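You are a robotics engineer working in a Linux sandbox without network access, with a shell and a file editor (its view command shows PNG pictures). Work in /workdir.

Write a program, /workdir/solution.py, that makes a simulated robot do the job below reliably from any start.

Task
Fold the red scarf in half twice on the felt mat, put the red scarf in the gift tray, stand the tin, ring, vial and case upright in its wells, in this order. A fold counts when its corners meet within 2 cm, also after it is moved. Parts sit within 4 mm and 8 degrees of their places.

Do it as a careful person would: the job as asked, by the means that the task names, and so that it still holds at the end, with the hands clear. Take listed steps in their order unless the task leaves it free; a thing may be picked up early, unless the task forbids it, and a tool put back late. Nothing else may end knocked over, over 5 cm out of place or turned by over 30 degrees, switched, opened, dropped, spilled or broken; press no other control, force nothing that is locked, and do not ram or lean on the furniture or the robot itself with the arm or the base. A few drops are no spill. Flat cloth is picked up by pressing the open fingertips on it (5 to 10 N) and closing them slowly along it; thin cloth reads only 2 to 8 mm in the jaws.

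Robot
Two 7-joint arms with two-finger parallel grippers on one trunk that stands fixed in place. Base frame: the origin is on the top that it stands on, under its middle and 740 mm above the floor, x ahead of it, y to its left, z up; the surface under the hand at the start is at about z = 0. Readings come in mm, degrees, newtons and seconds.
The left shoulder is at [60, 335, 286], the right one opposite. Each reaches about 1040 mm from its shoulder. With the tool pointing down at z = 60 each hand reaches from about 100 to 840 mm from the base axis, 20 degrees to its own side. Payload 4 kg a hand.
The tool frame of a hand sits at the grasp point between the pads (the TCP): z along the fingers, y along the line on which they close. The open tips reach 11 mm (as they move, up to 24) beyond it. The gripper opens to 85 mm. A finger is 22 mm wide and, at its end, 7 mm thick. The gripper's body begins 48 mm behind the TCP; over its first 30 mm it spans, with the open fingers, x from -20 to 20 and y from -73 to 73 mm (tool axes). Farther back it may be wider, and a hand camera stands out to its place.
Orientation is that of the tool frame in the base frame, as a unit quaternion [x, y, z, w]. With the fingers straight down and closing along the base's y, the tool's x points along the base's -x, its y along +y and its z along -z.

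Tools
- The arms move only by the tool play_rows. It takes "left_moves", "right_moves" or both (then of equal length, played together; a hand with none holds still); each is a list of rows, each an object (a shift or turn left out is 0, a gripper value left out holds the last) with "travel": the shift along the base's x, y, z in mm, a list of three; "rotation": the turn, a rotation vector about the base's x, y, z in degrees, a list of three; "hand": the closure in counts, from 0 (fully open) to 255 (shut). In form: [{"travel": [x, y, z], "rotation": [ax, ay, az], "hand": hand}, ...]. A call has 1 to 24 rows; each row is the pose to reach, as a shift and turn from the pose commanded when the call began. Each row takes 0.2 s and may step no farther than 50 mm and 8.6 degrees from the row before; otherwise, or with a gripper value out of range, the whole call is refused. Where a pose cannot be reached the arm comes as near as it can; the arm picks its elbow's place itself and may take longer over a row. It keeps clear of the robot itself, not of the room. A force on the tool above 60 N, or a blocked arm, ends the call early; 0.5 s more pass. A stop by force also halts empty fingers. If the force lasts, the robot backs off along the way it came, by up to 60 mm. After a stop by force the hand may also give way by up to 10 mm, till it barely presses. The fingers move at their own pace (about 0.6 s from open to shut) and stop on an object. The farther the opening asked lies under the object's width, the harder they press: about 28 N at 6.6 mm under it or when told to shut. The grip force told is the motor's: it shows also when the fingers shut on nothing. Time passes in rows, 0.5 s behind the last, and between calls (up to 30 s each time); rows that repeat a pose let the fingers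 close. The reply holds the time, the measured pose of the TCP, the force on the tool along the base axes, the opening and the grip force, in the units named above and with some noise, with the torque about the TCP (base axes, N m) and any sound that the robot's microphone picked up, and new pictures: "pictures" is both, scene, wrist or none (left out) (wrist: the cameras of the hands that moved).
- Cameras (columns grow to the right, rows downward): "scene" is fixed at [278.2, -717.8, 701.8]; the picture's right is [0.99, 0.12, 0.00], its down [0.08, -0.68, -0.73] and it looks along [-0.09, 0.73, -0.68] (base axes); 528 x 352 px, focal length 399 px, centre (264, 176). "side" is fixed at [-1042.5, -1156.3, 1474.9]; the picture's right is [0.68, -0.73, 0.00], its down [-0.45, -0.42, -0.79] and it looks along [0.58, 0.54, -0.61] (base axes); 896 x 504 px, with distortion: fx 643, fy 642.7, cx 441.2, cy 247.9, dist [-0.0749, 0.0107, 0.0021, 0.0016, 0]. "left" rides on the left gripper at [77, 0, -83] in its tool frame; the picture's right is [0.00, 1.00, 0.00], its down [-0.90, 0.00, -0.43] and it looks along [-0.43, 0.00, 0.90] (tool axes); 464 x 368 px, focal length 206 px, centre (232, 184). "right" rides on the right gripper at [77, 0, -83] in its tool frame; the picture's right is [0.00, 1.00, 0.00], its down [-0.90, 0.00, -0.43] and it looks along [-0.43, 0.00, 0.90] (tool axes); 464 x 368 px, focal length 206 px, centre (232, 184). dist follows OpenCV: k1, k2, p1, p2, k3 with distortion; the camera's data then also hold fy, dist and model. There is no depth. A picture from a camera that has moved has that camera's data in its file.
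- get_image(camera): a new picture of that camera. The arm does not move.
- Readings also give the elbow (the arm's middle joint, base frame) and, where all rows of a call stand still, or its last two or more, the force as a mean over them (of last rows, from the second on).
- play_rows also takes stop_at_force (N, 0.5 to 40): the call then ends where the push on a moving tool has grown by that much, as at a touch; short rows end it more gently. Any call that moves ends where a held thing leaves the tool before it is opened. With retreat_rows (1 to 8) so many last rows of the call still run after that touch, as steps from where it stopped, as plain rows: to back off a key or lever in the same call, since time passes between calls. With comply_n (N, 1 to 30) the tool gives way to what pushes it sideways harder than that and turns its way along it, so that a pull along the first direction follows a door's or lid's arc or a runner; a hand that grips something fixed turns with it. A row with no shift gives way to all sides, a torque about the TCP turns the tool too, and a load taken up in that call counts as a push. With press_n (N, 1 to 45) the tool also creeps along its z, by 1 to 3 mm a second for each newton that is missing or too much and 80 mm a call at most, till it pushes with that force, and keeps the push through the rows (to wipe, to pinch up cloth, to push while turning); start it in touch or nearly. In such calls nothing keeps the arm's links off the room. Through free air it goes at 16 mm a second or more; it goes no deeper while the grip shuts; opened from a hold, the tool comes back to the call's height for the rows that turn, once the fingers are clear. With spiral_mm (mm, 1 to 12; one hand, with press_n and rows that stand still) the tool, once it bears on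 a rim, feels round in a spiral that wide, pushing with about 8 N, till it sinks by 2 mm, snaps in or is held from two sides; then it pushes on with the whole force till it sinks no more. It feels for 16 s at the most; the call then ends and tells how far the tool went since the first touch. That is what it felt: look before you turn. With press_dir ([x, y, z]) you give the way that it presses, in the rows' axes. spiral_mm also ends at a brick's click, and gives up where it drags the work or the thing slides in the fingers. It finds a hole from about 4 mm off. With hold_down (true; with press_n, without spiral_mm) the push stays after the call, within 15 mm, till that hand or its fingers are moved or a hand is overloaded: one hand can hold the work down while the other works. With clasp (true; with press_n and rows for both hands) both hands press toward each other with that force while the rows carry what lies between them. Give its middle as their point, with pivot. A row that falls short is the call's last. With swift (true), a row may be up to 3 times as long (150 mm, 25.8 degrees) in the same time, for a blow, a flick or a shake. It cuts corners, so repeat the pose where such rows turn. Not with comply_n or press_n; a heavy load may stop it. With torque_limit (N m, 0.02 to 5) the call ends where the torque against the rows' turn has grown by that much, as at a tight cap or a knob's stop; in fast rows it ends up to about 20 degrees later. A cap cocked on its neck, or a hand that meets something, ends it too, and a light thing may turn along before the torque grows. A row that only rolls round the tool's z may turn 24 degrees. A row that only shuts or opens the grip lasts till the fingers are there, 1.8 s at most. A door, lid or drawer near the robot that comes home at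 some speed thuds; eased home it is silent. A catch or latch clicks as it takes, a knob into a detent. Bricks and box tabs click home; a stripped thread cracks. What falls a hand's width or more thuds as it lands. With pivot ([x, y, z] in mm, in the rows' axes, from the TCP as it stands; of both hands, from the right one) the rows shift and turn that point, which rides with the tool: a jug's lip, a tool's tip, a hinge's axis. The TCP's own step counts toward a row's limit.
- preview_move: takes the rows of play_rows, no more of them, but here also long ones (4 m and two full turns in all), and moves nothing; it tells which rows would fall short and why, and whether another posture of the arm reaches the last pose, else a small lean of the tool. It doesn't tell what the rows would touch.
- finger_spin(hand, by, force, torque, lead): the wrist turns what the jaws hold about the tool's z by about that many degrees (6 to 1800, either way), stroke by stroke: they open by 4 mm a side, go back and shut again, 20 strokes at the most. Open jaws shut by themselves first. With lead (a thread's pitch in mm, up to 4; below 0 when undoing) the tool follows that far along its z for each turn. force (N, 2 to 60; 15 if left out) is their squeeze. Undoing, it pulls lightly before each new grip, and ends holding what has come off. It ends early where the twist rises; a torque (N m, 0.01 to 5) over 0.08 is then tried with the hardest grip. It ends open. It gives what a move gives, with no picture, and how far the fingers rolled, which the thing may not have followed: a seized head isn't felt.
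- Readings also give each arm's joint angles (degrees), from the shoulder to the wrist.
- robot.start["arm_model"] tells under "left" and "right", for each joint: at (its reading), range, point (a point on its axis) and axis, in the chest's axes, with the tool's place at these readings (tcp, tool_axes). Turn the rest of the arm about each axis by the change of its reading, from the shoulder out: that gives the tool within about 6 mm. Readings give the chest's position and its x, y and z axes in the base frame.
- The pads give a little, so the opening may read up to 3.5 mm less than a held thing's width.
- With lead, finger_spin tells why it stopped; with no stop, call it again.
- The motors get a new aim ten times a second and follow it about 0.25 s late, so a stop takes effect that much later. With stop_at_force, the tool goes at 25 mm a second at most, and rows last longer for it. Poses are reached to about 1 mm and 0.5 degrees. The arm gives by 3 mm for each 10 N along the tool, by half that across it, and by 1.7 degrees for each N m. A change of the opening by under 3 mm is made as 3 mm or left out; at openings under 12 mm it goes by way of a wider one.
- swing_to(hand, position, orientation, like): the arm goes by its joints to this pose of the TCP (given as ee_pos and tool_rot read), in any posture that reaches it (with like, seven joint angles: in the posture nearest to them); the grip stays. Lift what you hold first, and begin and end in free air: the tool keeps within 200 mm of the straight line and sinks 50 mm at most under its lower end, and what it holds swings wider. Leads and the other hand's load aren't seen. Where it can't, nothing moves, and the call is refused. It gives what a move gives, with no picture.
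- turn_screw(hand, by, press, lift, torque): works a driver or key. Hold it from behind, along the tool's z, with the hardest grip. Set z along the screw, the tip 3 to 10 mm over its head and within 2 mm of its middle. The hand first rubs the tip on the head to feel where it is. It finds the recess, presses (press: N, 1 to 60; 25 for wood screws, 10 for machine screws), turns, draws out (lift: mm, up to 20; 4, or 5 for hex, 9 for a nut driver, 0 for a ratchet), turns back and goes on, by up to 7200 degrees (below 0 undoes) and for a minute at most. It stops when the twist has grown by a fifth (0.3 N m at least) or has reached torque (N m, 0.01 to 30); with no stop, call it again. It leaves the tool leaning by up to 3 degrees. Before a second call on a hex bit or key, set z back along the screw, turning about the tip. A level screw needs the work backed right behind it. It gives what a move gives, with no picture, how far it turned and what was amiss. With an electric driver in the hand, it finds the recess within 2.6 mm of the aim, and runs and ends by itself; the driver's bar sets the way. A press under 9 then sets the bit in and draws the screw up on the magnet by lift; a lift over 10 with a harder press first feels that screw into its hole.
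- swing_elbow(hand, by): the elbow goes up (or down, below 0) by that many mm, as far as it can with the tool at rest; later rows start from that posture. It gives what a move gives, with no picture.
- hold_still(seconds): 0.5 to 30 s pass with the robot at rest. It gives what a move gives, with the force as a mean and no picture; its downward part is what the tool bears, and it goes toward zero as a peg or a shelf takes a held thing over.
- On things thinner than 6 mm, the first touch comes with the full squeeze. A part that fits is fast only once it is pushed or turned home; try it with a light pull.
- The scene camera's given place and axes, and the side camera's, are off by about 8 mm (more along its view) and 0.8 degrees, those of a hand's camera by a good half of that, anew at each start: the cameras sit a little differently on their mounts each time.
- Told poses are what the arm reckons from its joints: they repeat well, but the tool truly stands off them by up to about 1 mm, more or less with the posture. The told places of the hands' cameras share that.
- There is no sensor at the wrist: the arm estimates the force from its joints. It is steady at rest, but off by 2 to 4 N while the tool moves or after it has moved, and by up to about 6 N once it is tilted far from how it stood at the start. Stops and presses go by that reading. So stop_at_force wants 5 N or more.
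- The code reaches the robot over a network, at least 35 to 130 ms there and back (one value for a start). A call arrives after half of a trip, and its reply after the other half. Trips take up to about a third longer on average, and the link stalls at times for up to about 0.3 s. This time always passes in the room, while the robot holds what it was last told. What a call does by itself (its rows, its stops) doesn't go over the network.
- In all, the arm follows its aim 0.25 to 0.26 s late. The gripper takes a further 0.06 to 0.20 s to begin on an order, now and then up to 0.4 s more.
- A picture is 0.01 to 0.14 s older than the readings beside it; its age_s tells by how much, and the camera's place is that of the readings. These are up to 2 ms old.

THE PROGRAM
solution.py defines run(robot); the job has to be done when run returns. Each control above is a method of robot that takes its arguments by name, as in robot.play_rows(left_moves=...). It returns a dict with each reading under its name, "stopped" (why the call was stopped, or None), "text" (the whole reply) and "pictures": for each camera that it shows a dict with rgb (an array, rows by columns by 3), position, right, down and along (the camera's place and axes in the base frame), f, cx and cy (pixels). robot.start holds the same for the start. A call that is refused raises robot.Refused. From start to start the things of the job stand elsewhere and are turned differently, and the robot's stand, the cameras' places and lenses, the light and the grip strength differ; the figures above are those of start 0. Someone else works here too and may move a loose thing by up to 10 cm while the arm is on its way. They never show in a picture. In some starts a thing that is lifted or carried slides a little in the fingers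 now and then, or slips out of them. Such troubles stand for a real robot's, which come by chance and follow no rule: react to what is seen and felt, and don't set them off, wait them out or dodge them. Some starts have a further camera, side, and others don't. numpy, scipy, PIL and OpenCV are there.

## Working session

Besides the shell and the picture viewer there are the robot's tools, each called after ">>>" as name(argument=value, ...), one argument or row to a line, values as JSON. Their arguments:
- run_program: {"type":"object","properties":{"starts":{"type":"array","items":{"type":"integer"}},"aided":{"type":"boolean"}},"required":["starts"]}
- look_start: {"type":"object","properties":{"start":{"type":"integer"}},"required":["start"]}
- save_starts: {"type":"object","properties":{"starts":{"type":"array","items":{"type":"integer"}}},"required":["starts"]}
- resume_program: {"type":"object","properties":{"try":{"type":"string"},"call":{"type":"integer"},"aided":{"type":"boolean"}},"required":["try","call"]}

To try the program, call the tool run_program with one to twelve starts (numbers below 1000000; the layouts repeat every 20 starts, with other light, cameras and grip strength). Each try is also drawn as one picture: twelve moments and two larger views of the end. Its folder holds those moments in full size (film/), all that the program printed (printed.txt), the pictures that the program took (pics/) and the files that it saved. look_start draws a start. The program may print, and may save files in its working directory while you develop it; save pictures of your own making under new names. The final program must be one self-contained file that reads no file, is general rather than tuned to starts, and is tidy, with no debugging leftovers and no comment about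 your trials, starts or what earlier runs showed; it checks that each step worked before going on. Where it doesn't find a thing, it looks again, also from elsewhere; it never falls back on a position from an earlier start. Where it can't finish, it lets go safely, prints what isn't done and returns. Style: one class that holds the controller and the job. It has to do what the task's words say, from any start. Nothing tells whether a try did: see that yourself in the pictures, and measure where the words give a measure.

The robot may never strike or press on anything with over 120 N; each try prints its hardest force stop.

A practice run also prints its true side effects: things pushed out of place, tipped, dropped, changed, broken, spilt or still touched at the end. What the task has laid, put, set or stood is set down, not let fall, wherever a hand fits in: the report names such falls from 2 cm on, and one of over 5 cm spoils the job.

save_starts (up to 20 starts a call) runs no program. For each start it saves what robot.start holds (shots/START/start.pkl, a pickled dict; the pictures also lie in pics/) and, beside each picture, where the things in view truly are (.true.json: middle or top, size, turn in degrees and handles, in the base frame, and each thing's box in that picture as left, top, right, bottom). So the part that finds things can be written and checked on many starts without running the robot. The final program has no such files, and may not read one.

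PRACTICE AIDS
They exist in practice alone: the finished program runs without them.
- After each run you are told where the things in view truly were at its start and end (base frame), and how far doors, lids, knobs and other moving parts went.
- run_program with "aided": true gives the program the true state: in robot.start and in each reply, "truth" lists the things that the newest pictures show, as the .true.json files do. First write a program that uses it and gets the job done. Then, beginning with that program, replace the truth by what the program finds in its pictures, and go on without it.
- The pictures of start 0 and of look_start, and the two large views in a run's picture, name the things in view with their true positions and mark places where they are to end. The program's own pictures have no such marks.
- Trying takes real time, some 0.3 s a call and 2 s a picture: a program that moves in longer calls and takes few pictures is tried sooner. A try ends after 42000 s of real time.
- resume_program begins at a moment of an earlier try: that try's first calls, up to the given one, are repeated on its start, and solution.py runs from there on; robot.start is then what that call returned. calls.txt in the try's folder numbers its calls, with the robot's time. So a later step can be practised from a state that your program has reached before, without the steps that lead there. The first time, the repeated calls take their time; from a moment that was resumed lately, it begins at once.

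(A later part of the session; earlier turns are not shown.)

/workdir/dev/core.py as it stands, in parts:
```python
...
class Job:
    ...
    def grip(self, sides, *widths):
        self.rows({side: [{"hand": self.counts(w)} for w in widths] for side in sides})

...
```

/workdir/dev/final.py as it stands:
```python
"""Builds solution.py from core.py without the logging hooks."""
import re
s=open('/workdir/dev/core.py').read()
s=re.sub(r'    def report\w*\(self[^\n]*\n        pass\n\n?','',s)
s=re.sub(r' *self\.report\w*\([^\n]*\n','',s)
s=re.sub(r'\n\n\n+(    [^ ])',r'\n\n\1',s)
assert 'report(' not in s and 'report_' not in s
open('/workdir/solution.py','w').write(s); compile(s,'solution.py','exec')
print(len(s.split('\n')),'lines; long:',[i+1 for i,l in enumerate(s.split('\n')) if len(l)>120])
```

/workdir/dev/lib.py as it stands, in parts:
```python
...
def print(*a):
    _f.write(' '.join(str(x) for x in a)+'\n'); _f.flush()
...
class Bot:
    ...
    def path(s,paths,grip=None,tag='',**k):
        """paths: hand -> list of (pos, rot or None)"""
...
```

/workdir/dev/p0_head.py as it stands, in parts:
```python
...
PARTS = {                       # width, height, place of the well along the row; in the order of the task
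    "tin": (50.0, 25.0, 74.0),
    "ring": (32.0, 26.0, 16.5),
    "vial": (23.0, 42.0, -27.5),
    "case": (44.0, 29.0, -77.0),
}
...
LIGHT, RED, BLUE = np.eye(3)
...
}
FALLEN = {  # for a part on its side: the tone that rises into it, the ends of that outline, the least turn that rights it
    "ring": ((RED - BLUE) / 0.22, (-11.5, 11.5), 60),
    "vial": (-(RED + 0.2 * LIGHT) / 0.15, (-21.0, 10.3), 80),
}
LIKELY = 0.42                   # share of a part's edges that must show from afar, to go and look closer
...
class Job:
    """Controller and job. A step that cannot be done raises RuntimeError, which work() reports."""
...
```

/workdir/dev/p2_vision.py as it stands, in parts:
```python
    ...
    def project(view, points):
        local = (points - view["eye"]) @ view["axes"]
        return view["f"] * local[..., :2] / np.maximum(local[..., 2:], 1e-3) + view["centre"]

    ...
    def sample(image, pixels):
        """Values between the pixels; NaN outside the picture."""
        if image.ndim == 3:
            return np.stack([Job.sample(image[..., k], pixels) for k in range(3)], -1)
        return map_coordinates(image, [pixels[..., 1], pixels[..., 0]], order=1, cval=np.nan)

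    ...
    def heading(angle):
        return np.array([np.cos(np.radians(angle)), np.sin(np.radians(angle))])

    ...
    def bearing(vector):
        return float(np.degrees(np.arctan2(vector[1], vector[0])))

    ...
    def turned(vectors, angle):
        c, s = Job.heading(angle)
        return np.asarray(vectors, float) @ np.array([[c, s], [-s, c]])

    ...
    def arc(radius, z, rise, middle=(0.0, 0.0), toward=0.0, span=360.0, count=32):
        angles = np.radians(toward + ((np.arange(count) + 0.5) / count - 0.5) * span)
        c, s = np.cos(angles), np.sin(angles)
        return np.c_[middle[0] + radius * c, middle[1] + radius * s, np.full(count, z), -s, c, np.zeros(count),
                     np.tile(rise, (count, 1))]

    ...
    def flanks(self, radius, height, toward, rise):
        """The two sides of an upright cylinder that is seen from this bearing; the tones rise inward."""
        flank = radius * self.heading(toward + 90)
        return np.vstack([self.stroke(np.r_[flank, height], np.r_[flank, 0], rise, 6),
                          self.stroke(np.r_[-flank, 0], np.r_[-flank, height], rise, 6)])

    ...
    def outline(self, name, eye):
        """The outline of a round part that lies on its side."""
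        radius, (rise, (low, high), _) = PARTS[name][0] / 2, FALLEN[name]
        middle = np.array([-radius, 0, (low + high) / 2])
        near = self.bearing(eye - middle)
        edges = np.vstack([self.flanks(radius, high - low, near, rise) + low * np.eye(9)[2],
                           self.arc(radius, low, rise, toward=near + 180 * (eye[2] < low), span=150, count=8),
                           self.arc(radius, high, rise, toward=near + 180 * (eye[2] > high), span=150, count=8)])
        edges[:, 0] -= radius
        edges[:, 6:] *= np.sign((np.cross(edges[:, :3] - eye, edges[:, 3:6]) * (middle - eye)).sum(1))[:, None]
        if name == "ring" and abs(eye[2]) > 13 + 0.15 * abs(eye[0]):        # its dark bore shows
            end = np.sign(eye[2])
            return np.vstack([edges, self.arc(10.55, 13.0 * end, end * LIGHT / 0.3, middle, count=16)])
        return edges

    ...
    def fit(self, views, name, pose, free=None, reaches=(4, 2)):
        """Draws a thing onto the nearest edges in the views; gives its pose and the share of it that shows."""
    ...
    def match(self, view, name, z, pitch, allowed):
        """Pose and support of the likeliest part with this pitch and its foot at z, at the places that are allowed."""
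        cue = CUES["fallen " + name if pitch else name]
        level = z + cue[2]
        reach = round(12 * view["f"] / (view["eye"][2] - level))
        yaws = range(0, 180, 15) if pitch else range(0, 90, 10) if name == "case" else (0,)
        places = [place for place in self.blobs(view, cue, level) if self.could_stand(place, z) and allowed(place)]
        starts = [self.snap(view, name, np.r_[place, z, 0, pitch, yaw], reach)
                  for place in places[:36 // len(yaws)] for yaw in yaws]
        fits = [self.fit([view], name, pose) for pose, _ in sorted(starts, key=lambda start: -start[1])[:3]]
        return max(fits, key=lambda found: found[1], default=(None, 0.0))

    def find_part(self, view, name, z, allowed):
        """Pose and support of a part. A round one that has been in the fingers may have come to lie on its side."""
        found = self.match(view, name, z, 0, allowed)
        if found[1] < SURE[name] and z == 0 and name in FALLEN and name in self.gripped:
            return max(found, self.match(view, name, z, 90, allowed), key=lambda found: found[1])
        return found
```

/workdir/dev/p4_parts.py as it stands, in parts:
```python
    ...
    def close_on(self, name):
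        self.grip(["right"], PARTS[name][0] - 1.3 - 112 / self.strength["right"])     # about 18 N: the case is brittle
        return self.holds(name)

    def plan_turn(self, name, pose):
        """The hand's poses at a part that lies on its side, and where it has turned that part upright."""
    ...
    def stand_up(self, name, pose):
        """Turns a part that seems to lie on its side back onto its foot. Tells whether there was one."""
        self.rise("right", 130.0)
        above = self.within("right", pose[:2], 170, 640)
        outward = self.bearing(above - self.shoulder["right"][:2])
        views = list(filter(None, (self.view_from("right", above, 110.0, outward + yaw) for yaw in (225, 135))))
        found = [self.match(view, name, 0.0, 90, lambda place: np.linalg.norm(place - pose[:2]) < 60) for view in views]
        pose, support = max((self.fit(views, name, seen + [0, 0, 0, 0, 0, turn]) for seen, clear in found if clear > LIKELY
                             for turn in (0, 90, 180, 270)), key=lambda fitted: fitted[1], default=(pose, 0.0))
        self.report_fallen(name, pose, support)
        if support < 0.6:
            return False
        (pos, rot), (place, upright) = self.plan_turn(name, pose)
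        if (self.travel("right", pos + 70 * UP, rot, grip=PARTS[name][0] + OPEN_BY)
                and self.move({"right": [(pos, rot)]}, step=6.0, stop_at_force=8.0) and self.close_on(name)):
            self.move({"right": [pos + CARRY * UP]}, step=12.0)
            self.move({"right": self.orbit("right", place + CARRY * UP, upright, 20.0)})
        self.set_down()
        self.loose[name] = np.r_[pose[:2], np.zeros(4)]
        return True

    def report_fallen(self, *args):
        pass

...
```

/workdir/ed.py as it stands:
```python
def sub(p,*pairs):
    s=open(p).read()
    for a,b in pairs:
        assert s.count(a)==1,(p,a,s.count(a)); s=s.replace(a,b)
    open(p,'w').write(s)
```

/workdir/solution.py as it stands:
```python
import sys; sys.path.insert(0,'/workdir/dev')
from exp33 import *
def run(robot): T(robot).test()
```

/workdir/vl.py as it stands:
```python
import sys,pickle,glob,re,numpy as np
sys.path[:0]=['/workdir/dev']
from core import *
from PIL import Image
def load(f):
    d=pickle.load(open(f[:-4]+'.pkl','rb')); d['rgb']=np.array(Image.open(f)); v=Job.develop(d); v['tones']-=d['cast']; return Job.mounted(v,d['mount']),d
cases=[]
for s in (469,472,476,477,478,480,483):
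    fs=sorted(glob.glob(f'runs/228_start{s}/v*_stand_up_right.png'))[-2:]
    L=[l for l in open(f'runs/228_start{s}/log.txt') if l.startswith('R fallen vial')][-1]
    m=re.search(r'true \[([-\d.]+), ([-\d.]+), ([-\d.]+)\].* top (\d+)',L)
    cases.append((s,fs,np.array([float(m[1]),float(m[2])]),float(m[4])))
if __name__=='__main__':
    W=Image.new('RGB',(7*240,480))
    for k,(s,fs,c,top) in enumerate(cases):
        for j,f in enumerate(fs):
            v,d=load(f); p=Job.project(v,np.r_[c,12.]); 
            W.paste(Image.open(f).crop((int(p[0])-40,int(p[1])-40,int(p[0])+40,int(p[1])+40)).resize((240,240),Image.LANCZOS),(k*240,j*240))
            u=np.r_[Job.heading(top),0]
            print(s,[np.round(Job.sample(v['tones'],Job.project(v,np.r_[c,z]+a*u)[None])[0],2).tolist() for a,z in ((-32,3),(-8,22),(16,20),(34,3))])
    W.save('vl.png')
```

View /workdir/vl.png

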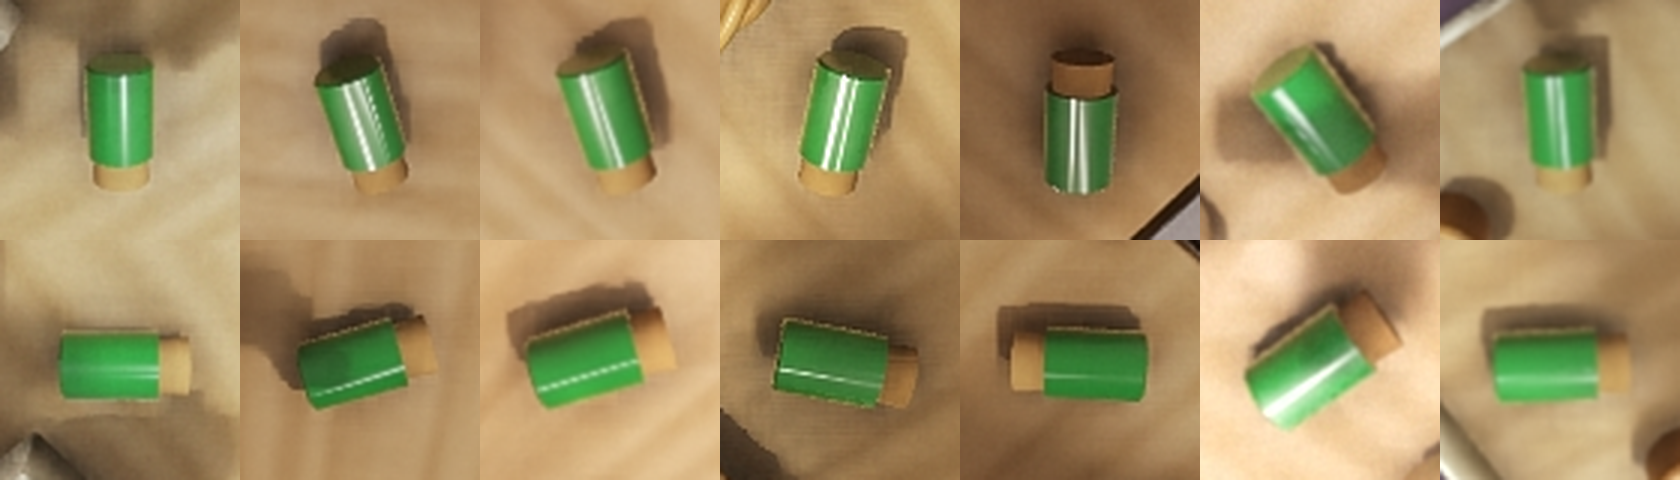

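```bash
cd /workdir; cat > e1.py <<'E'
import sys; sys.path[:0]=['/workdir','/workdir/dev']
from ed import sub
sub('dev/p0_head.py',
('''FALLEN = {  # for a part on its side: the tone that rises into it, the ends of that outline, the least turn that rights it
    "ring": ((RED - BLUE) / 0.22, (-11.5, 11.5), 60),
    "vial": (-(RED + 0.2 * LIGHT) / 0.15, (-21.0, 10.3), 80),
}''','''FALLEN = {  # for a part on its side: the tone that rises into its body, half that length, the least turn that rights it
    "ring": ((RED - BLUE) / 0.22, 11.5, 60),
    "vial": (-(RED + 0.2 * LIGHT) / 0.15, 15.6, 80),
}
CORK = 0.18 * LIGHT + 0.4 * RED - BLUE          # the tone in which the vial's cork stands out from the table'''))
sub('dev/p2_vision.py',
('''        """The outline of a round part that lies on its side."""
        radius, (rise, (low, high), _) = PARTS[name][0] / 2, FALLEN[name]
        middle = np.array([-radius, 0, (low + high) / 2])
        near = self.bearing(eye - middle)
        edges = np.vstack([self.flanks(radius, high - low, near, rise) + low * np.eye(9)[2],
                           self.arc(radius, low, rise, toward=near + 180 * (eye[2] < low), span=150, count=8),
                           self.arc(radius, high, rise, toward=near + 180 * (eye[2] > high), span=150, count=8)])
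''','''        """The outline of the body of a round part that lies on its side."""
        radius, (rise, half, _) = PARTS[name][0] / 2, FALLEN[name]
        middle = np.array([-radius, 0, 0])
        near = self.bearing(eye - middle)
        edges = np.vstack([self.flanks(radius, 2 * half, near, rise) - half * np.eye(9)[2],
                           self.arc(radius, -half, rise, toward=near + 180 * (eye[2] < -half), span=150, count=8),
                           self.arc(radius, half, rise, toward=near + 180 * (eye[2] > half), span=150, count=8)])
'''),
('''        """Pose and support of the likeliest part with this pitch and its foot at z, at the places that are allowed."""''',
'''        """Pose and support of the likeliest part with this pitch and its foot at z, at the allowed places."""'''),
('''            return max(found, self.match(view, name, z, 90, allowed), key=lambda found: found[1])
        return found
''','''            return max(found, self.match(view, name, z, 90, allowed), key=lambda found: found[1])
        return found

    def corked(self, views, pose):
        """The pose of the lying vial from that of its body, whose ends look alike but for the cork."""
        def cork(yaw):
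            spots = np.c_[pose[:2] + self.turned(list(product((19, 21, 23), (-3, 0, 3))), yaw), np.full(9, 19.0)]
            return np.nansum([self.sample(view["tones"], self.project(view, spots)) @ CORK for view in views])

        yaw = max((pose[5], pose[5] + 180), key=cork)
        return np.r_[pose[:2] + 5.3 * self.heading(yaw), pose[2:5], yaw]
'''))
sub('dev/p4_parts.py',
('''        pose, support = max((self.fit(views, name, seen + [0, 0, 0, 0, 0, turn]) for seen, clear in found if clear > LIKELY
                             for turn in (0, 90, 180, 270)), key=lambda fitted: fitted[1], default=(pose, 0.0))
        self.report_fallen(name, pose, support)
        if support < 0.6:
            return False
        (pos, rot), (place, upright) = self.plan_turn(name, pose)
''','''        starts = [seen + [0, 0, 0, 0, 0, turn] for seen, clear in found if clear > LIKELY for turn in (0, 90)]
        pose, support = max((self.fit(views, name, start) for start in starts), key=lambda fitted: fitted[1],
                            default=(pose, 0.0))
        self.report_fallen(name, pose, support)
        if support < 0.6:
            return False
        (pos, rot), (place, upright) = self.plan_turn(name, self.corked(views, pose) if name == "vial" else pose)
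'''),
('''        self.grip(["right"], PARTS[name][0] - 1.3 - 112 / self.strength["right"])     # about 18 N: the case is brittle
''','''        """Grips a part with about 18 N, for the case is brittle. Tells whether it is held."""
        self.grip(["right"], PARTS[name][0] - 1.3 - 112 / self.strength["right"])
'''))
E
python3 e1.py; python3 dev/build.py; cat > vl2.py <<'E'
from vl import *
j=Job.__new__(Job); j.could_stand=lambda p,z:True; j.done=[]; j.handled=set()
for s,fs,c,top in cases:
    views=[load(f)[0] for f in fs]; name='vial'
    found=[j.match(v,name,0.,90,lambda p:np.linalg.norm(p-c)<60) for v in views]
    starts = [seen + [0, 0, 0, 0, 0, turn] for seen, clear in found if clear > LIKELY for turn in (0, 90)]
    pose,sup=max((j.fit(views,name,st) for st in starts),key=lambda f:f[1])
    def cork(yaw):
        spots = np.c_[pose[:2] + j.turned(list(product((19, 21, 23), (-3, 0, 3))), yaw), np.full(9, 19.0)]
        return [np.mean(j.sample(view["tones"], j.project(view, spots)) @ CORK) for view in views]
    p=j.corked(views,pose)
    print(s,np.round([f[1] for f in found],2),round(sup,2),np.round(p[:2]-c,1),round((p[5]-top+180)%360-180),np.round(np.subtract(cork(p[5]),cork(p[5]+180)),2))
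E
python3 vl2.py; python3 dev/final.py
```

```text
469 [0.91 0.98] 0.94 [0.6 1.8] -1 [0.16 0.12]
472 [0.92 0.97] 0.88 [-1.1 -1.7] 0 [0.17 0.17]
476 [0.74 0.88] 0.81 [ 0.  -0.1] 0 [0.13 0.14]
477 [0.79 1.  ] 0.87 [-2.1  0.4] 0 [0.21 0.25]
478 [0.74 0.97] 0.8 [0.4 1. ] 1 [0.16 0.21]
480 [0.83 0.79] 0.78 [-0.3 -1.4] -7 [0.06 0.2 ]
483 [0.75 0.95] 0.84 [-0. -0.] -1 [0.12 0.17]
1258 lines; long: []
```

```bash
cd /workdir; cp solution.py dev/final_229.py; python3 -c "import solution"; grep -n "report\|open(\|wrap" solution.py
```

```text
73:    """Controller and job. A step that cannot be done raises RuntimeError, which work() reports."""
182:        """A pose as the wrist's radius and bearing about the shoulder, height, unwrapped yaw and the hand's lean."""
```

>>> run_program(
  starts=[1044,1045,1046,1047,1048,1049,1050,1051,1052,1053,1054,1055],
)

```text
start 1044: the program ran to its end; ended at 331 s after 190 calls; force stops 0; side effects: none; picture: runs/229_start1044/film.png
truly, at the start (base frame, mm): red scarf middle [400.0, 53.0, 3.0], its own corners [[220.0, 233.0, 3.0], [220.0, -127.0, 3.0], [580.0, -127.0, 3.0], [580.0, 233.0, 3.0]], 100% lying open; felt mat top [460.0, 73.0, 3.0], turned 90.0 degrees; gift tray top [292.0, -337.0, 4.0], turned 90.0 degrees; hair pin tin middle [566.0, -609.0, 13.0], turned 148.0 degrees; wooden scarf ring middle [144.0, -638.0, 13.0], turned 179.0 degrees; glitter vial middle [202.0, -559.0, 21.0], turned -104.0 degrees; brooch case middle [487.0, -625.0, 15.0], turned 161.0 degrees; bare hair stick middle [232.0, -746.0, 22.0], turned -90.0 degrees; small wicker basket middle [498.0, -390.0, 20.0], turned -91.0 degrees; bare hair stick middle [232.0, -784.0, 22.0], turned -90.0 degrees; gift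 tray middle [292.0, -377.0, 15.0], turned -90.0 degrees; stick rest middle [210.0, -785.0, 11.0], turned -90.0 degrees; bare hair stick middle [232.0, -822.0, 22.0], turned -90.0 degrees; hair stick pattern card middle [619.0, -945.0, 133.0], turned -90.0 degrees; pearl bead middle [260.0, -930.0, 11.0], turned -90.0 degrees; pearl bead middle [210.0, -930.0, 11.0], turned -90.0 degrees
truly, at the end (base frame, mm): red scarf middle [294.0, -337.0, 9.0], its own corners [[377.0, -425.0, 4.0], [365.0, -418.0, 4.0], [364.0, -428.0, 5.0], [371.0, -423.0, 4.0]], 21% lying open; felt mat top [460.0, 73.0, 3.0], turned 90.0 degrees; gift tray top [292.0, -339.0, 4.0], turned 90.0 degrees; hair pin tin middle [367.0, -485.0, 21.0], turned 56.0 degrees; wooden scarf ring middle [308.0, -486.0, 21.0], turned -91.0 degrees; glitter vial middle [265.0, -485.0, 29.0], turned 167.0 degrees; brooch case middle [215.0, -486.0, 23.0], turned 90.0 degrees; gift tray middle [292.0, -379.0, 15.0], turned -90.0 degrees; small wicker basket middle [498.0, -390.0, 20.0], turned -91.0 degrees; bare hair stick middle [232.0, -746.0, 22.0], turned -90.0 degrees; folded teal t-shirt middle [345.0, 468.0, 31.0], turned -89.0 degrees; bare hair stick middle [232.0, -784.0, 22.0], turned -90.0 degrees; folded teal t-shirt middle [355.0, 472.0, 10.0], turned -91.0 degrees; stick rest middle [210.0, -785.0, 11.0], turned -90.0 degrees; bare hair stick middle [232.0, -822.0, 22.0], turned -90.0 degrees
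The scarf lies folded in the tray and the four parts stand in their wells.

start 1045: the program ran to its end; ended at 371 s after 207 calls; force stops 0; side effects: none; picture: runs/229_start1045/film.png
truly, at the start (base frame, mm): red scarf middle [400.0, 353.0, 3.0], its own corners [[220.0, 533.0, 3.0], [220.0, 173.0, 3.0], [580.0, 173.0, 3.0], [580.0, 533.0, 3.0]], 100% lying open; felt mat top [460.0, 373.0, 3.0], turned 90.0 degrees; gift tray top [292.0, -37.0, 4.0], turned 90.0 degrees; hair pin tin middle [571.0, -369.0, 13.0], turned -5.0 degrees; wooden scarf ring middle [125.0, -100.0, 13.0], turned -146.0 degrees; glitter vial middle [258.0, -361.0, 21.0], turned -35.0 degrees; brooch case middle [419.0, -350.0, 15.0], turned 14.0 degrees; small wicker basket middle [527.0, -110.0, 20.0], turned -92.0 degrees; gift tray middle [292.0, -77.0, 15.0], turned -90.0 degrees
truly, at the end (base frame, mm): red scarf middle [288.0, -35.0, 9.0], its own corners [[366.0, -125.0, 8.0], [366.0, -114.0, 4.0], [366.0, -119.0, 5.0], [360.0, -124.0, 5.0]], 20% lying open; felt mat top [460.0, 373.0, 3.0], turned 90.0 degrees; gift tray top [292.0, -39.0, 4.0], turned 90.0 degrees; hair pin tin middle [367.0, -186.0, 21.0], turned -96.0 degrees; wooden scarf ring middle [308.0, -186.0, 21.0], turned 114.0 degrees; glitter vial middle [265.0, -186.0, 29.0], turned 10.0 degrees; brooch case middle [216.0, -187.0, 23.0], turned -90.0 degrees; gift tray middle [292.0, -79.0, 15.0], turned -90.0 degrees; small wicker basket middle [527.0, -110.0, 20.0], turned -92.0 degrees; bare hair stick middle [232.0, -446.0, 22.0], turned -90.0 degrees; bare hair stick middle [232.0, -484.0, 22.0], turned -90.0 degrees; stick rest middle [210.0, -485.0, 11.0],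 turned -90.0 degrees; folded teal t-shirt middle [345.0, 768.0, 31.0], turned -89.0 degrees; bare hair stick middle [232.0, -522.0, 22.0], turned -90.0 degrees; folded teal t-shirt middle [355.0, 772.0, 10.0], turned -91.0 degrees
The scarf lies folded in the tray and the four parts stand in their wells.

start 1046: the program ran to its end; ended at 364 s after 191 calls; force stops 0; side effects: none; picture: runs/229_start1046/film.png
truly, at the start (base frame, mm): red scarf middle [400.0, -47.0, 3.0], its own corners [[220.0, 133.0, 3.0], [220.0, -227.0, 3.0], [580.0, -227.0, 3.0], [580.0, 133.0, 3.0]], 100% lying open; felt mat top [460.0, -27.0, 3.0], turned 90.0 degrees; gift tray top [292.0, -437.0, 4.0], turned 90.0 degrees; hair pin tin middle [270.0, -767.0, 13.0], turned 86.0 degrees; wooden scarf ring middle [413.0, -722.0, 13.0], turned 141.0 degrees; glitter vial middle [91.0, -730.0, 21.0], turned -140.0 degrees; brooch case middle [123.0, -661.0, 15.0], turned 90.0 degrees; small wicker basket middle [496.0, -487.0, 20.0], turned -90.0 degrees; gift tray middle [292.0, -477.0, 15.0], turned -90.0 degrees
truly, at the end (base frame, mm): red scarf middle [280.0, -436.0, 8.0], its own corners [[368.0, -519.0, 6.0], [356.0, -518.0, 4.0], [355.0, -524.0, 5.0], [355.0, -524.0, 5.0]], 21% lying open; felt mat top [460.0, -27.0, 3.0], turned 90.0 degrees; gift tray top [292.0, -441.0, 4.0], turned 91.0 degrees; hair pin tin middle [367.0, -586.0, 21.0], turned -4.0 degrees; wooden scarf ring middle [311.0, -588.0, 21.0], turned 52.0 degrees; glitter vial middle [266.0, -589.0, 29.0], turned -49.0 degrees; brooch case middle [217.0, -590.0, 23.0], turned -179.0 degrees; gift tray middle [293.0, -481.0, 15.0], turned -89.0 degrees; small wicker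 basket middle [496.0, -487.0, 20.0], turned -90.0 degrees; folded teal t-shirt middle [345.0, 368.0, 31.0], turned -89.0 degrees; bare hair stick middle [232.0, -846.0, 22.0], turned -90.0 degrees; folded teal t-shirt middle [355.0, 372.0, 10.0], turned -91.0 degrees; bare hair stick middle [232.0, -884.0, 22.0], turned -90.0 degrees; stick rest middle [210.0, -885.0, 11.0], turned -90.0 degrees; bare hair stick middle [232.0, -922.0, 22.0], turned -90.0 degrees
The scarf lies folded in the tray and the four parts stand in their wells.

start 1047: the program ran to its end; ended at 330 s after 185 calls; force stops 0; side effects: none; picture: runs/229_start1047/film.png
truly, at the start (base frame, mm): red scarf middle [400.0, 353.0, 3.0], its own corners [[220.0, 533.0, 3.0], [220.0, 173.0, 3.0], [580.0, 173.0, 3.0], [580.0, 533.0, 3.0]], 100% lying open; felt mat top [460.0, 373.0, 3.0], turned 90.0 degrees; gift tray top [292.0, -37.0, 4.0], turned 90.0 degrees; hair pin tin middle [210.0, -329.0, 13.0], turned -32.0 degrees; wooden scarf ring middle [321.0, -326.0, 13.0], turned -25.0 degrees; glitter vial middle [134.0, -225.0, 21.0], turned 160.0 degrees; brooch case middle [548.0, -322.0, 15.0], turned -35.0 degrees; small wicker basket middle [529.0, -102.0, 20.0], turned -93.0 degrees; gift tray middle [292.0, -77.0, 15.0], turned -90.0 degrees; bare hair stick middle [232.0, -446.0, 22.0], turned -90.0 degrees; bare hair stick middle [232.0, -484.0, 22.0], turned -90.0 degrees; stick rest middle [210.0, -485.0, 11.0], turned -90.0 degrees; bare hair stick middle [232.0, -522.0, 22.0], turned -90.0 degrees
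truly, at the end (base frame, mm): red scarf middle [295.0, -37.0, 9.0], its own corners [[377.0, -129.0, 6.0], [364.0, -119.0, 4.0], [364.0, -127.0, 5.0], [369.0, -128.0, 5.0]], 21% lying open; felt mat top [460.0, 373.0, 3.0], turned 90.0 degrees; gift tray top [293.0, -39.0, 4.0], turned 90.0 degrees; hair pin tin middle [367.0, -186.0, 21.0], turned -62.0 degrees; wooden scarf ring middle [310.0, -185.0, 21.0], turned -115.0 degrees; glitter vial middle [266.0, -186.0, 29.0], turned 101.0 degrees; brooch case middle [216.0, -186.0, 23.0], turned -90.0 degrees; gift tray middle [293.0, -79.0, 15.0], turned -90.0 degrees; small wicker basket middle [529.0, -102.0, 20.0], turned -93.0 degrees; bare hair stick middle [232.0, -446.0, 22.0], turned -90.0 degrees; bare hair stick middle [232.0, -484.0, 22.0], turned -90.0 degrees; stick rest middle [210.0, -485.0, 11.0], turned -90.0 degrees; folded teal t-shirt middle [345.0, 768.0, 31.0], turned -89.0 degrees; bare hair stick middle [232.0, -522.0, 22.0], turned -90.0 degrees; folded teal t-shirt middle [355.0, 772.0, 10.0], turned -91.0 degrees
The scarf lies folded in the tray and the four parts stand in their wells.

start 1048: the program ran to its end; ended at 876 s after 483 calls; force stops 0; side effects: none; picture: runs/229_start1048/film.png
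truly, at the start (base frame, mm): red scarf middle [400.0, 353.0, 3.0], its own corners [[220.0, 533.0, 3.0], [220.0, 173.0, 3.0], [580.0, 173.0, 3.0], [580.0, 533.0, 3.0]], 100% lying open; felt mat top [460.0, 373.0, 3.0], turned 90.0 degrees; gift tray top [292.0, -37.0, 4.0], turned 90.0 degrees; hair pin tin middle [267.0, -333.0, 13.0], turned -120.0 degrees; wooden scarf ring middle [85.0, -215.0, 13.0], turned -64.0 degrees; glitter vial middle [419.0, -371.0, 21.0], turned 118.0 degrees; brooch case middle [506.0, -316.0, 15.0], turned 105.0 degrees; small wicker basket middle [502.0, -87.0, 20.0], turned -92.0 degrees; gift tray middle [292.0, -77.0, 15.0], turned -90.0 degrees; bare hair stick middle [232.0, -446.0, 22.0], turned -90.0 degrees
truly, at the end (base frame, mm): red scarf middle [289.0, -34.0, 8.0], its own corners [[369.0, -113.0, 6.0], [372.0, -113.0, 4.0], [368.0, -121.0, 5.0], [364.0, -121.0, 5.0]], 21% lying open; felt mat top [460.0, 373.0, 3.0], turned 90.0 degrees; gift tray top [293.0, -38.0, 4.0], turned 90.0 degrees; hair pin tin middle [368.0, -185.0, 21.0], turned -179.0 degrees; wooden scarf ring middle [315.0, -182.0, 28.0], turned -142.0 degrees; glitter vial middle [419.0, -371.0, 21.0], turned 118.0 degrees; brooch case middle [506.0, -316.0, 15.0], turned 105.0 degrees; bare hair stick middle [232.0, -484.0, 22.0], turned -90.0 degrees; bare hair stick middle [232.0, -446.0, 22.0], turned -90.0 degrees; bare hair stick middle [232.0, -522.0, 22.0], turned -90.0 degrees; stick rest middle [210.0, -485.0, 11.0], turned -90.0 degrees; pearl bead middle [260.0, -630.0, 11.0], turned -90.0 degrees; bead tray middle [210.0, -730.0, 5.0], turned -90.0 degrees; folded teal t-shirt middle [345.0, 768.0, 31.0], turned -89.0 degrees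; folded teal t-shirt middle [355.0, 772.0, 10.0], turned -91.0 degrees; gift tray middle [293.0, -78.0, 15.0], turned -90.0 degrees
Stopped: the ring is not in sight. Not done: ring, vial, case.

start 1049: the program ran to its end; ended at 355 s after 192 calls; force stops 0; side effects: none; picture: runs/229_start1049/film.png
truly, at the start (base frame, mm): red scarf middle [350.0, -97.0, 3.0], its own corners [[170.0, 83.0, 3.0], [170.0, -277.0, 3.0], [530.0, -277.0, 3.0], [530.0, 83.0, 3.0]], 100% lying open; felt mat top [410.0, -77.0, 3.0], turned 90.0 degrees; gift tray top [242.0, -487.0, 4.0], turned 90.0 degrees; hair pin tin middle [11.0, -748.0, 13.0], turned 102.0 degrees; wooden scarf ring middle [230.0, -786.0, 13.0], turned 177.0 degrees; glitter vial middle [86.0, -677.0, 21.0], turned -39.0 degrees; brooch case middle [464.0, -746.0, 15.0], turned -91.0 degrees; small wicker basket middle [462.0, -536.0, 20.0], turned -96.0 degrees; gift tray middle [242.0, -527.0, 15.0], turned -90.0 degrees; folded teal t-shirt middle [295.0, 318.0, 31.0], turned -89.0 degrees; folded teal t-shirt middle [305.0, 322.0, 10.0], turned -91.0 degrees
truly, at the end (base frame, mm): red scarf middle [242.0, -482.0, 8.0], its own corners [[328.0, -561.0, 6.0], [321.0, -567.0, 4.0], [323.0, -570.0, 5.0], [326.0, -557.0, 5.0]], 22% lying open; felt mat top [410.0, -77.0, 3.0], turned 90.0 degrees; gift tray top [243.0, -488.0, 4.0], turned 90.0 degrees; hair pin tin middle [317.0, -634.0, 21.0], turned -168.0 degrees; wooden scarf ring middle [259.0, -635.0, 21.0], turned 87.0 degrees; glitter vial middle [216.0, -635.0, 29.0], turned 52.0 degrees; brooch case middle [165.0, -635.0, 23.0], turned -180.0 degrees; gift tray middle [242.0, -528.0, 15.0], turned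 -90.0 degrees; small wicker basket middle [462.0, -536.0, 20.0], turned -96.0 degrees; folded teal t-shirt middle [295.0, 318.0, 31.0], turned -89.0 degrees; bare hair stick middle [182.0, -896.0, 22.0], turned -90.0 degrees; folded teal t-shirt middle [305.0, 322.0, 10.0], turned -91.0 degrees; bare hair stick middle [182.0, -934.0, 22.0], turned -90.0 degrees; stick rest middle [160.0, -935.0, 11.0], turned -90.0 degrees; bare hair stick middle [182.0, -972.0, 22.0], turned -90.0 degrees; teal t-shirt middle [598.0, 402.0, 40.0], its own corners (two of the hem, then the upper outer ends) [[519.0, 397.0, 9.0], [591.0, 406.0, 9.0], [647.0, 304.0, 9.0], [543.0, 479.0, 9.0]], the middle of its top edge [682.0, 380.0, 13.0], 20% lying open
The scarf lies folded in the tray and the four parts stand in their wells.

start 1050: the program ran to its end; ended at 348 s after 196 calls; force stops 0; side effects: none; picture: runs/229_start1050/film.png
truly, at the start (base frame, mm): red scarf middle [400.0, 353.0, 3.0], its own corners [[220.0, 533.0, 3.0], [220.0, 173.0, 3.0], [580.0, 173.0, 3.0], [580.0, 533.0, 3.0]], 100% lying open; felt mat top [460.0, 373.0, 3.0], turned 90.0 degrees; gift tray top [292.0, -37.0, 4.0], turned 90.0 degrees; hair pin tin middle [593.0, -300.0, 13.0], turned 20.0 degrees; wooden scarf ring middle [355.0, -286.0, 13.0], turned 100.0 degrees; glitter vial middle [115.0, -228.0, 21.0], turned -153.0 degrees; brooch case middle [450.0, -291.0, 15.0], turned 18.0 degrees; small wicker basket middle [512.0, -85.0, 20.0], turned -89.0 degrees; gift tray middle [292.0, -77.0, 15.0], turned -90.0 degrees; bare hair stick middle [232.0, -446.0, 22.0], turned -90.0 degrees; bare hair stick middle [232.0, -484.0, 22.0], turned -90.0 degrees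; stick rest middle [210.0, -485.0, 11.0], turned -90.0 degrees; bare hair stick middle [232.0, -522.0, 22.0], turned -90.0 degrees; hair stick pattern card middle [619.0, -645.0, 133.0], turned -90.0 degrees
truly, at the end (base frame, mm): red scarf middle [290.0, -31.0, 8.0], its own corners [[376.0, -116.0, 6.0], [373.0, -107.0, 4.0], [372.0, -112.0, 5.0], [371.0, -114.0, 6.0]], 21% lying open; felt mat top [460.0, 373.0, 3.0], turned 90.0 degrees; gift tray top [292.0, -38.0, 4.0], turned 90.0 degrees; hair pin tin middle [366.0, -185.0, 21.0], turned -70.0 degrees; wooden scarf ring middle [309.0, -185.0, 21.0], turned 25.0 degrees; glitter vial middle [265.0, -185.0, 29.0], turned 132.0 degrees; brooch case middle [215.0, -185.0, 23.0], turned -90.0 degrees; gift tray middle [292.0, -78.0, 15.0], turned -90.0 degrees; small wicker basket middle [512.0, -85.0, 20.0], turned -89.0 degrees; bare hair stick middle [232.0, -446.0, 22.0], turned -90.0 degrees; bare hair stick middle [232.0, -484.0, 22.0], turned -90.0 degrees; stick rest middle [210.0, -485.0, 11.0], turned -90.0 degrees; folded teal t-shirt middle [345.0, 768.0, 31.0], turned -89.0 degrees; bare hair stick middle [232.0, -522.0, 22.0], turned -90.0 degrees; folded teal t-shirt middle [355.0, 772.0, 10.0], turned -91.0 degrees
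The scarf lies folded in the tray and the four parts stand in their wells.

start 1051: the program ran to its end; ended at 337 s after 184 calls; force stops 0; side effects: none; picture: runs/229_start1051/film.png
truly, at the start (base frame, mm): red scarf middle [400.0, 53.0, 3.0], its own corners [[220.0, 233.0, 3.0], [220.0, -127.0, 3.0], [580.0, -127.0, 3.0], [580.0, 233.0, 3.0]], 100% lying open; felt mat top [460.0, 73.0, 3.0], turned 90.0 degrees; gift tray top [292.0, -337.0, 4.0], turned 90.0 degrees; hair pin tin middle [389.0, -616.0, 13.0], turned -72.0 degrees; wooden scarf ring middle [167.0, -580.0, 13.0], turned 93.0 degrees; glitter vial middle [100.0, -637.0, 21.0], turned 35.0 degrees; brooch case middle [513.0, -626.0, 15.0], turned 39.0 degrees; small wicker basket middle [522.0, -391.0, 20.0], turned -99.0 degrees; gift tray middle [292.0, -377.0, 15.0], turned -90.0 degrees
truly, at the end (base frame, mm): red scarf middle [285.0, -334.0, 9.0], its own corners [[365.0, -419.0, 7.0], [370.0, -413.0, 5.0], [358.0, -426.0, 5.0], [365.0, -416.0, 5.0]], 20% lying open; felt mat top [460.0, 73.0, 3.0], turned 90.0 degrees; gift tray top [292.0, -338.0, 4.0], turned 90.0 degrees; hair pin tin middle [366.0, -484.0, 21.0], turned -162.0 degrees; wooden scarf ring middle [308.0, -485.0, 21.0], turned 3.0 degrees; glitter vial middle [264.0, -484.0, 29.0], turned 125.0 degrees; brooch case middle [215.0, -484.0, 23.0], turned 90.0 degrees; gift tray middle [292.0, -378.0, 15.0], turned -90.0 degrees; small wicker basket middle [522.0, -391.0, 20.0], turned -99.0 degrees; bare hair stick middle [232.0, -746.0, 22.0], turned -90.0 degrees; folded teal t-shirt middle [345.0, 468.0, 31.0], turned -89.0 degrees; bare hair stick middle [232.0, -784.0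, 22.0], turned -90.0 degrees; folded teal t-shirt middle [355.0, 472.0, 10.0], turned -91.0 degrees; stick rest middle [210.0, -785.0, 11.0], turned -90.0 degrees; bare hair stick middle [232.0, -822.0, 22.0], turned -90.0 degrees
The scarf lies folded in the tray and the four parts stand in their wells.

start 1052: the program ran to its end; ended at 331 s after 188 calls; force stops 0; side effects: none; picture: runs/229_start1052/film.png
truly, at the start (base frame, mm): red scarf middle [350.0, 3.0, 3.0], its own corners [[170.0, 183.0, 3.0], [170.0, -177.0, 3.0], [530.0, -177.0, 3.0], [530.0, 183.0, 3.0]], 100% lying open; felt mat top [410.0, 23.0, 3.0], turned 90.0 degrees; gift tray top [242.0, -387.0, 4.0], turned 90.0 degrees; hair pin tin middle [75.0, -614.0, 13.0], turned 163.0 degrees; wooden scarf ring middle [369.0, -690.0, 13.0], turned 30.0 degrees; glitter vial middle [469.0, -695.0, 21.0], turned -77.0 degrees; brooch case middle [290.0, -664.0, 15.0], turned -11.0 degrees; bare hair stick middle [182.0, -796.0, 22.0], turned -90.0 degrees; bare hair stick middle [182.0, -834.0, 22.0], turned -90.0 degrees; bare hair stick middle [182.0, -872.0, 22.0], turned -90.0 degrees; stick rest middle [160.0, -835.0, 11.0], turned -90.0 degrees; pearl bead middle [210.0, -980.0, 11.0], turned -90.0 degrees; pearl bead middle [160.0, -980.0, 11.0], turned -90.0 degrees; spacer bead middle [110.0, -980.0, 8.0], turned -90.0 degrees; bead tray middle [160.0, -1080.0, 5.0], turned -90.0 degrees; gift tray middle [242.0, -427.0, 15.0], turned -90.0 degrees
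truly, at the end (base frame, mm): red scarf middle [235.0, -382.0, 9.0], its own corners [[314.0, -465.0, 6.0], [322.0, -457.0, 4.0], [319.0, -463.0, 5.0], [312.0, -465.0, 5.0]], 20% lying open; felt mat top [410.0, 23.0, 3.0], turned 90.0 degrees; gift tray top [243.0, -387.0, 4.0], turned 90.0 degrees; hair pin tin middle [318.0, -534.0, 21.0], turned -107.0 degrees; wooden scarf ring middle [261.0, -533.0, 21.0], turned -68.0 degrees; glitter vial middle [217.0, -534.0, 29.0], turned -167.0 degrees; brooch case middle [165.0, -533.0, 23.0], turned -90.0 degrees; gift tray middle [243.0, -427.0, 15.0], turned -90.0 degrees; small wicker basket middle [457.0, -438.0, 20.0], turned -92.0 degrees; bare hair stick middle [182.0, -796.0, 22.0], turned -90.0 degrees; folded teal t-shirt middle [295.0, 418.0, 31.0], turned -89.0 degrees; folded teal t-shirt middle [305.0, 422.0, 10.0], turned -91.0 degrees; bare hair stick middle [182.0, -834.0, 22.0], turned -90.0 degrees; stick rest middle [160.0, -835.0, 11.0], turned -90.0 degrees; bare hair stick middle [182.0, -872.0, 22.0], turned -90.0 degrees; teal t-shirt middle [598.0, 502.0, 40.0], its own corners (two of the hem, then the upper outer ends) [[519.0, 497.0, 9.0], [591.0, 506.0, 9.0], [647.0, 404.0, 9.0], [543.0, 579.0, 9.0]], the middle of its top edge [682.0, 480.0, 13.0], 20% lying open
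The scarf lies folded in the tray and the four parts stand in their wells.

start 1053: the program ran to its end; ended at 346 s after 192 calls; force stops 0; side effects: none; picture: runs/229_start1053/film.png
truly, at the start (base frame, mm): red scarf middle [400.0, 53.0, 3.0], its own corners [[220.0, 233.0, 3.0], [220.0, -127.0, 3.0], [580.0, -127.0, 3.0], [580.0, 233.0, 3.0]], 100% lying open; felt mat top [460.0, 73.0, 3.0], turned 90.0 degrees; gift tray top [292.0, -338.0, 4.0], turned 90.0 degrees; hair pin tin middle [490.0, -626.0, 13.0], turned -103.0 degrees; wooden scarf ring middle [248.0, -629.0, 13.0], turned 62.0 degrees; glitter vial middle [131.0, -597.0, 21.0], turned -55.0 degrees; brooch case middle [358.0, -616.0, 15.0], turned -176.0 degrees; bare hair stick middle [232.0, -747.0, 22.0], turned -90.0 degrees; bare hair stick middle [232.0, -785.0, 22.0], turned -90.0 degrees; stick rest middle [210.0, -785.0, 11.0], turned -90.0 degrees; bare hair stick middle [232.0, -823.0, 22.0], turned -90.0 degrees; spacer bead middle [160.0, -930.0, 8.0], turned -90.0 degrees; pearl bead middle [210.0, -930.0, 11.0], turned -90.0 degrees; pearl bead middle [260.0, -930.0, 11.0], turned -90.0 degrees; gift tray middle [292.0, -378.0, 15.0], turned -90.0 degrees
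truly, at the end (base frame, mm): red scarf middle [288.0, -335.0, 9.0], its own corners [[367.0, -422.0, 6.0], [373.0, -412.0, 5.0], [361.0, -425.0, 5.0], [363.0, -422.0, 5.0]], 21% lying open; felt mat top [460.0, 73.0, 3.0], turned 90.0 degrees; gift tray top [292.0, -338.0, 4.0], turned 90.0 degrees; hair pin tin middle [366.0, -485.0, 21.0], turned 167.0 degrees; wooden scarf ring middle [309.0, -485.0, 21.0], turned -28.0 degrees; glitter vial middle [264.0, -485.0, 29.0], turned 35.0 degrees; brooch case middle [214.0, -485.0, 23.0], turned 90.0 degrees; gift tray middle [292.0, -378.0, 15.0], turned -90.0 degrees; bare hair stick middle [232.0, -747.0, 22.0], turned -90.0 degrees; small wicker basket middle [560.0, -394.0, 20.0], turned -97.0 degrees; folded teal t-shirt middle [345.0, 468.0, 31.0], turned -89.0 degrees; bare hair stick middle [232.0, -785.0, 22.0], turned -90.0 degrees; folded teal t-shirt middle [355.0, 472.0, 10.0], turned -91.0 degrees; stick rest middle [210.0, -785.0, 11.0], turned -90.0 degrees; bare hair stick middle [232.0, -823.0, 22.0], turned -90.0 degrees
The scarf lies folded in the tray and the four parts stand in their wells.

start 1054: the program ran to its end; ended at 364 s after 195 calls; force stops 0; side effects: none; picture: runs/229_start1054/film.png
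truly, at the start (base frame, mm): red scarf middle [400.0, 53.0, 3.0], its own corners [[220.0, 233.0, 3.0], [220.0, -127.0, 3.0], [580.0, -127.0, 3.0], [580.0, 233.0, 3.0]], 100% lying open; felt mat top [460.0, 73.0, 3.0], turned 90.0 degrees; gift tray top [292.0, -337.0, 4.0], turned 90.0 degrees; hair pin tin middle [150.0, -597.0, 13.0], turned -50.0 degrees; wooden scarf ring middle [526.0, -609.0, 13.0], turned 136.0 degrees; glitter vial middle [460.0, -618.0, 21.0], turned 139.0 degrees; brooch case middle [389.0, -598.0, 15.0], turned -114.0 degrees; small wicker basket middle [496.0, -387.0, 20.0], turned -90.0 degrees; gift tray middle [292.0, -377.0, 15.0], turned -90.0 degrees; bare hair stick middle [232.0, -746.0, 22.0], turned -90.0 degrees; bare hair stick middle [232.0, -784.0, 22.0], turned -90.0 degrees; stick rest middle [210.0, -785.0, 11.0], turned -90.0 degrees
truly, at the end (base frame, mm): red scarf middle [285.0, -335.0, 8.0], its own corners [[369.0, -418.0, 6.0], [373.0, -407.0, 5.0], [367.0, -419.0, 5.0], [360.0, -421.0, 5.0]], 21% lying open; felt mat top [460.0, 73.0, 3.0], turned 90.0 degrees; gift tray top [290.0, -340.0, 4.0], turned 91.0 degrees; hair pin tin middle [367.0, -484.0, 21.0], turned 38.0 degrees; wooden scarf ring middle [311.0, -487.0, 21.0], turned 46.0 degrees; glitter vial middle [267.0, -488.0, 29.0], turned 51.0 degrees; brooch case middle [217.0, -489.0, 23.0], turned -178.0 degrees; gift tray middle [291.0, -380.0, 15.0], turned -89.0 degrees; small wicker basket middle [496.0, -387.0, 20.0], turned -90.0 degrees; bare hair stick middle [232.0, -746.0, 22.0], turned -90.0 degrees; folded teal t-shirt middle [345.0, 468.0, 31.0], turned -89.0 degrees; bare hair stick middle [232.0, -784.0, 22.0], turned -90.0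 degrees; folded teal t-shirt middle [355.0, 472.0, 10.0], turned -91.0 degrees; stick rest middle [210.0, -785.0, 11.0], turned -90.0 degrees; bare hair stick middle [232.0, -822.0, 22.0], turned -90.0 degrees
The scarf lies folded in the tray and the four parts stand in their wells.

start 1055: the program ran to its end; ended at 338 s after 189 calls; force stops 0; side effects: none; picture: runs/229_start1055/film.png
truly, at the start (base frame, mm): red scarf middle [350.0, 3.0, 3.0], its own corners [[170.0, 183.0, 3.0], [170.0, -177.0, 3.0], [530.0, -177.0, 3.0], [530.0, 183.0, 3.0]], 100% lying open; felt mat top [410.0, 23.0, 3.0], turned 90.0 degrees; gift tray top [242.0, -388.0, 4.0], turned 90.0 degrees; hair pin tin middle [44.0, -629.0, 13.0], turned 74.0 degrees; wooden scarf ring middle [260.0, -647.0, 13.0], turned -21.0 degrees; glitter vial middle [366.0, -710.0, 21.0], turned 144.0 degrees; brooch case middle [429.0, -690.0, 15.0], turned -3.0 degrees; bare hair stick middle [182.0, -797.0, 22.0], turned -90.0 degrees; bare hair stick middle [182.0, -835.0, 22.0], turned -90.0 degrees; bare hair stick middle [182.0, -873.0, 22.0], turned -90.0 degrees; stick rest middle [160.0, -835.0, 11.0], turned -90.0 degrees; pearl bead middle [210.0, -980.0, 11.0], turned -90.0 degrees; pearl bead middle [160.0, -980.0, 11.0], turned -90.0 degrees; spacer bead middle [110.0, -980.0, 8.0], turned -90.0 degrees; bead tray middle [160.0, -1080.0, 5.0], turned -90.0 degrees; gift tray middle [242.0, -428.0, 15.0], turned -90.0 degrees
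truly, at the end (base frame, mm): red scarf middle [241.0, -385.0, 8.0], its own corners [[320.0, -474.0, 5.0], [326.0, -463.0, 4.0], [318.0, -472.0, 5.0], [319.0, -468.0, 5.0]], 21% lying open; felt mat top [410.0, 23.0, 3.0], turned 90.0 degrees; gift tray top [242.0, -388.0, 4.0], turned 90.0 degrees; hair pin tin middle [316.0, -535.0, 21.0], turned 164.0 degrees; wooden scarf ring middle [258.0, -536.0, 21.0], turned -110.0 degrees; glitter vial middle [216.0, -536.0, 29.0], turned 84.0 degrees; brooch case middle [165.0, -535.0, 23.0], turned -90.0 degrees; gift tray middle [242.0, -428.0, 15.0], turned -90.0 degrees; small wicker basket middle [490.0, -453.0, 20.0], turned -93.0 degrees; bare hair stick middle [182.0, -797.0, 22.0], turned -90.0 degrees; folded teal t-shirt middle [295.0, 418.0, 31.0], turned -89.0 degrees; folded teal t-shirt middle [305.0, 422.0, 10.0], turned -91.0 degrees; bare hair stick middle [182.0, -835.0, 22.0], turned -90.0 degrees; stick rest middle [160.0, -835.0, 11.0], turned -90.0 degrees; bare hair stick middle [182.0, -873.0, 22.0], turned -90.0 degrees; teal t-shirt middle [598.0, 502.0, 40.0], its own corners (two of the hem, then the upper outer ends) [[519.0, 497.0, 9.0], [591.0, 506.0, 9.0], [647.0, 403.0, 9.0], [543.0, 579.0, 9.0]], the middle of its top edge [682.0, 479.0, 13.0], 20% lying open
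The scarf lies folded in the tray and the four parts stand in their wells.
```

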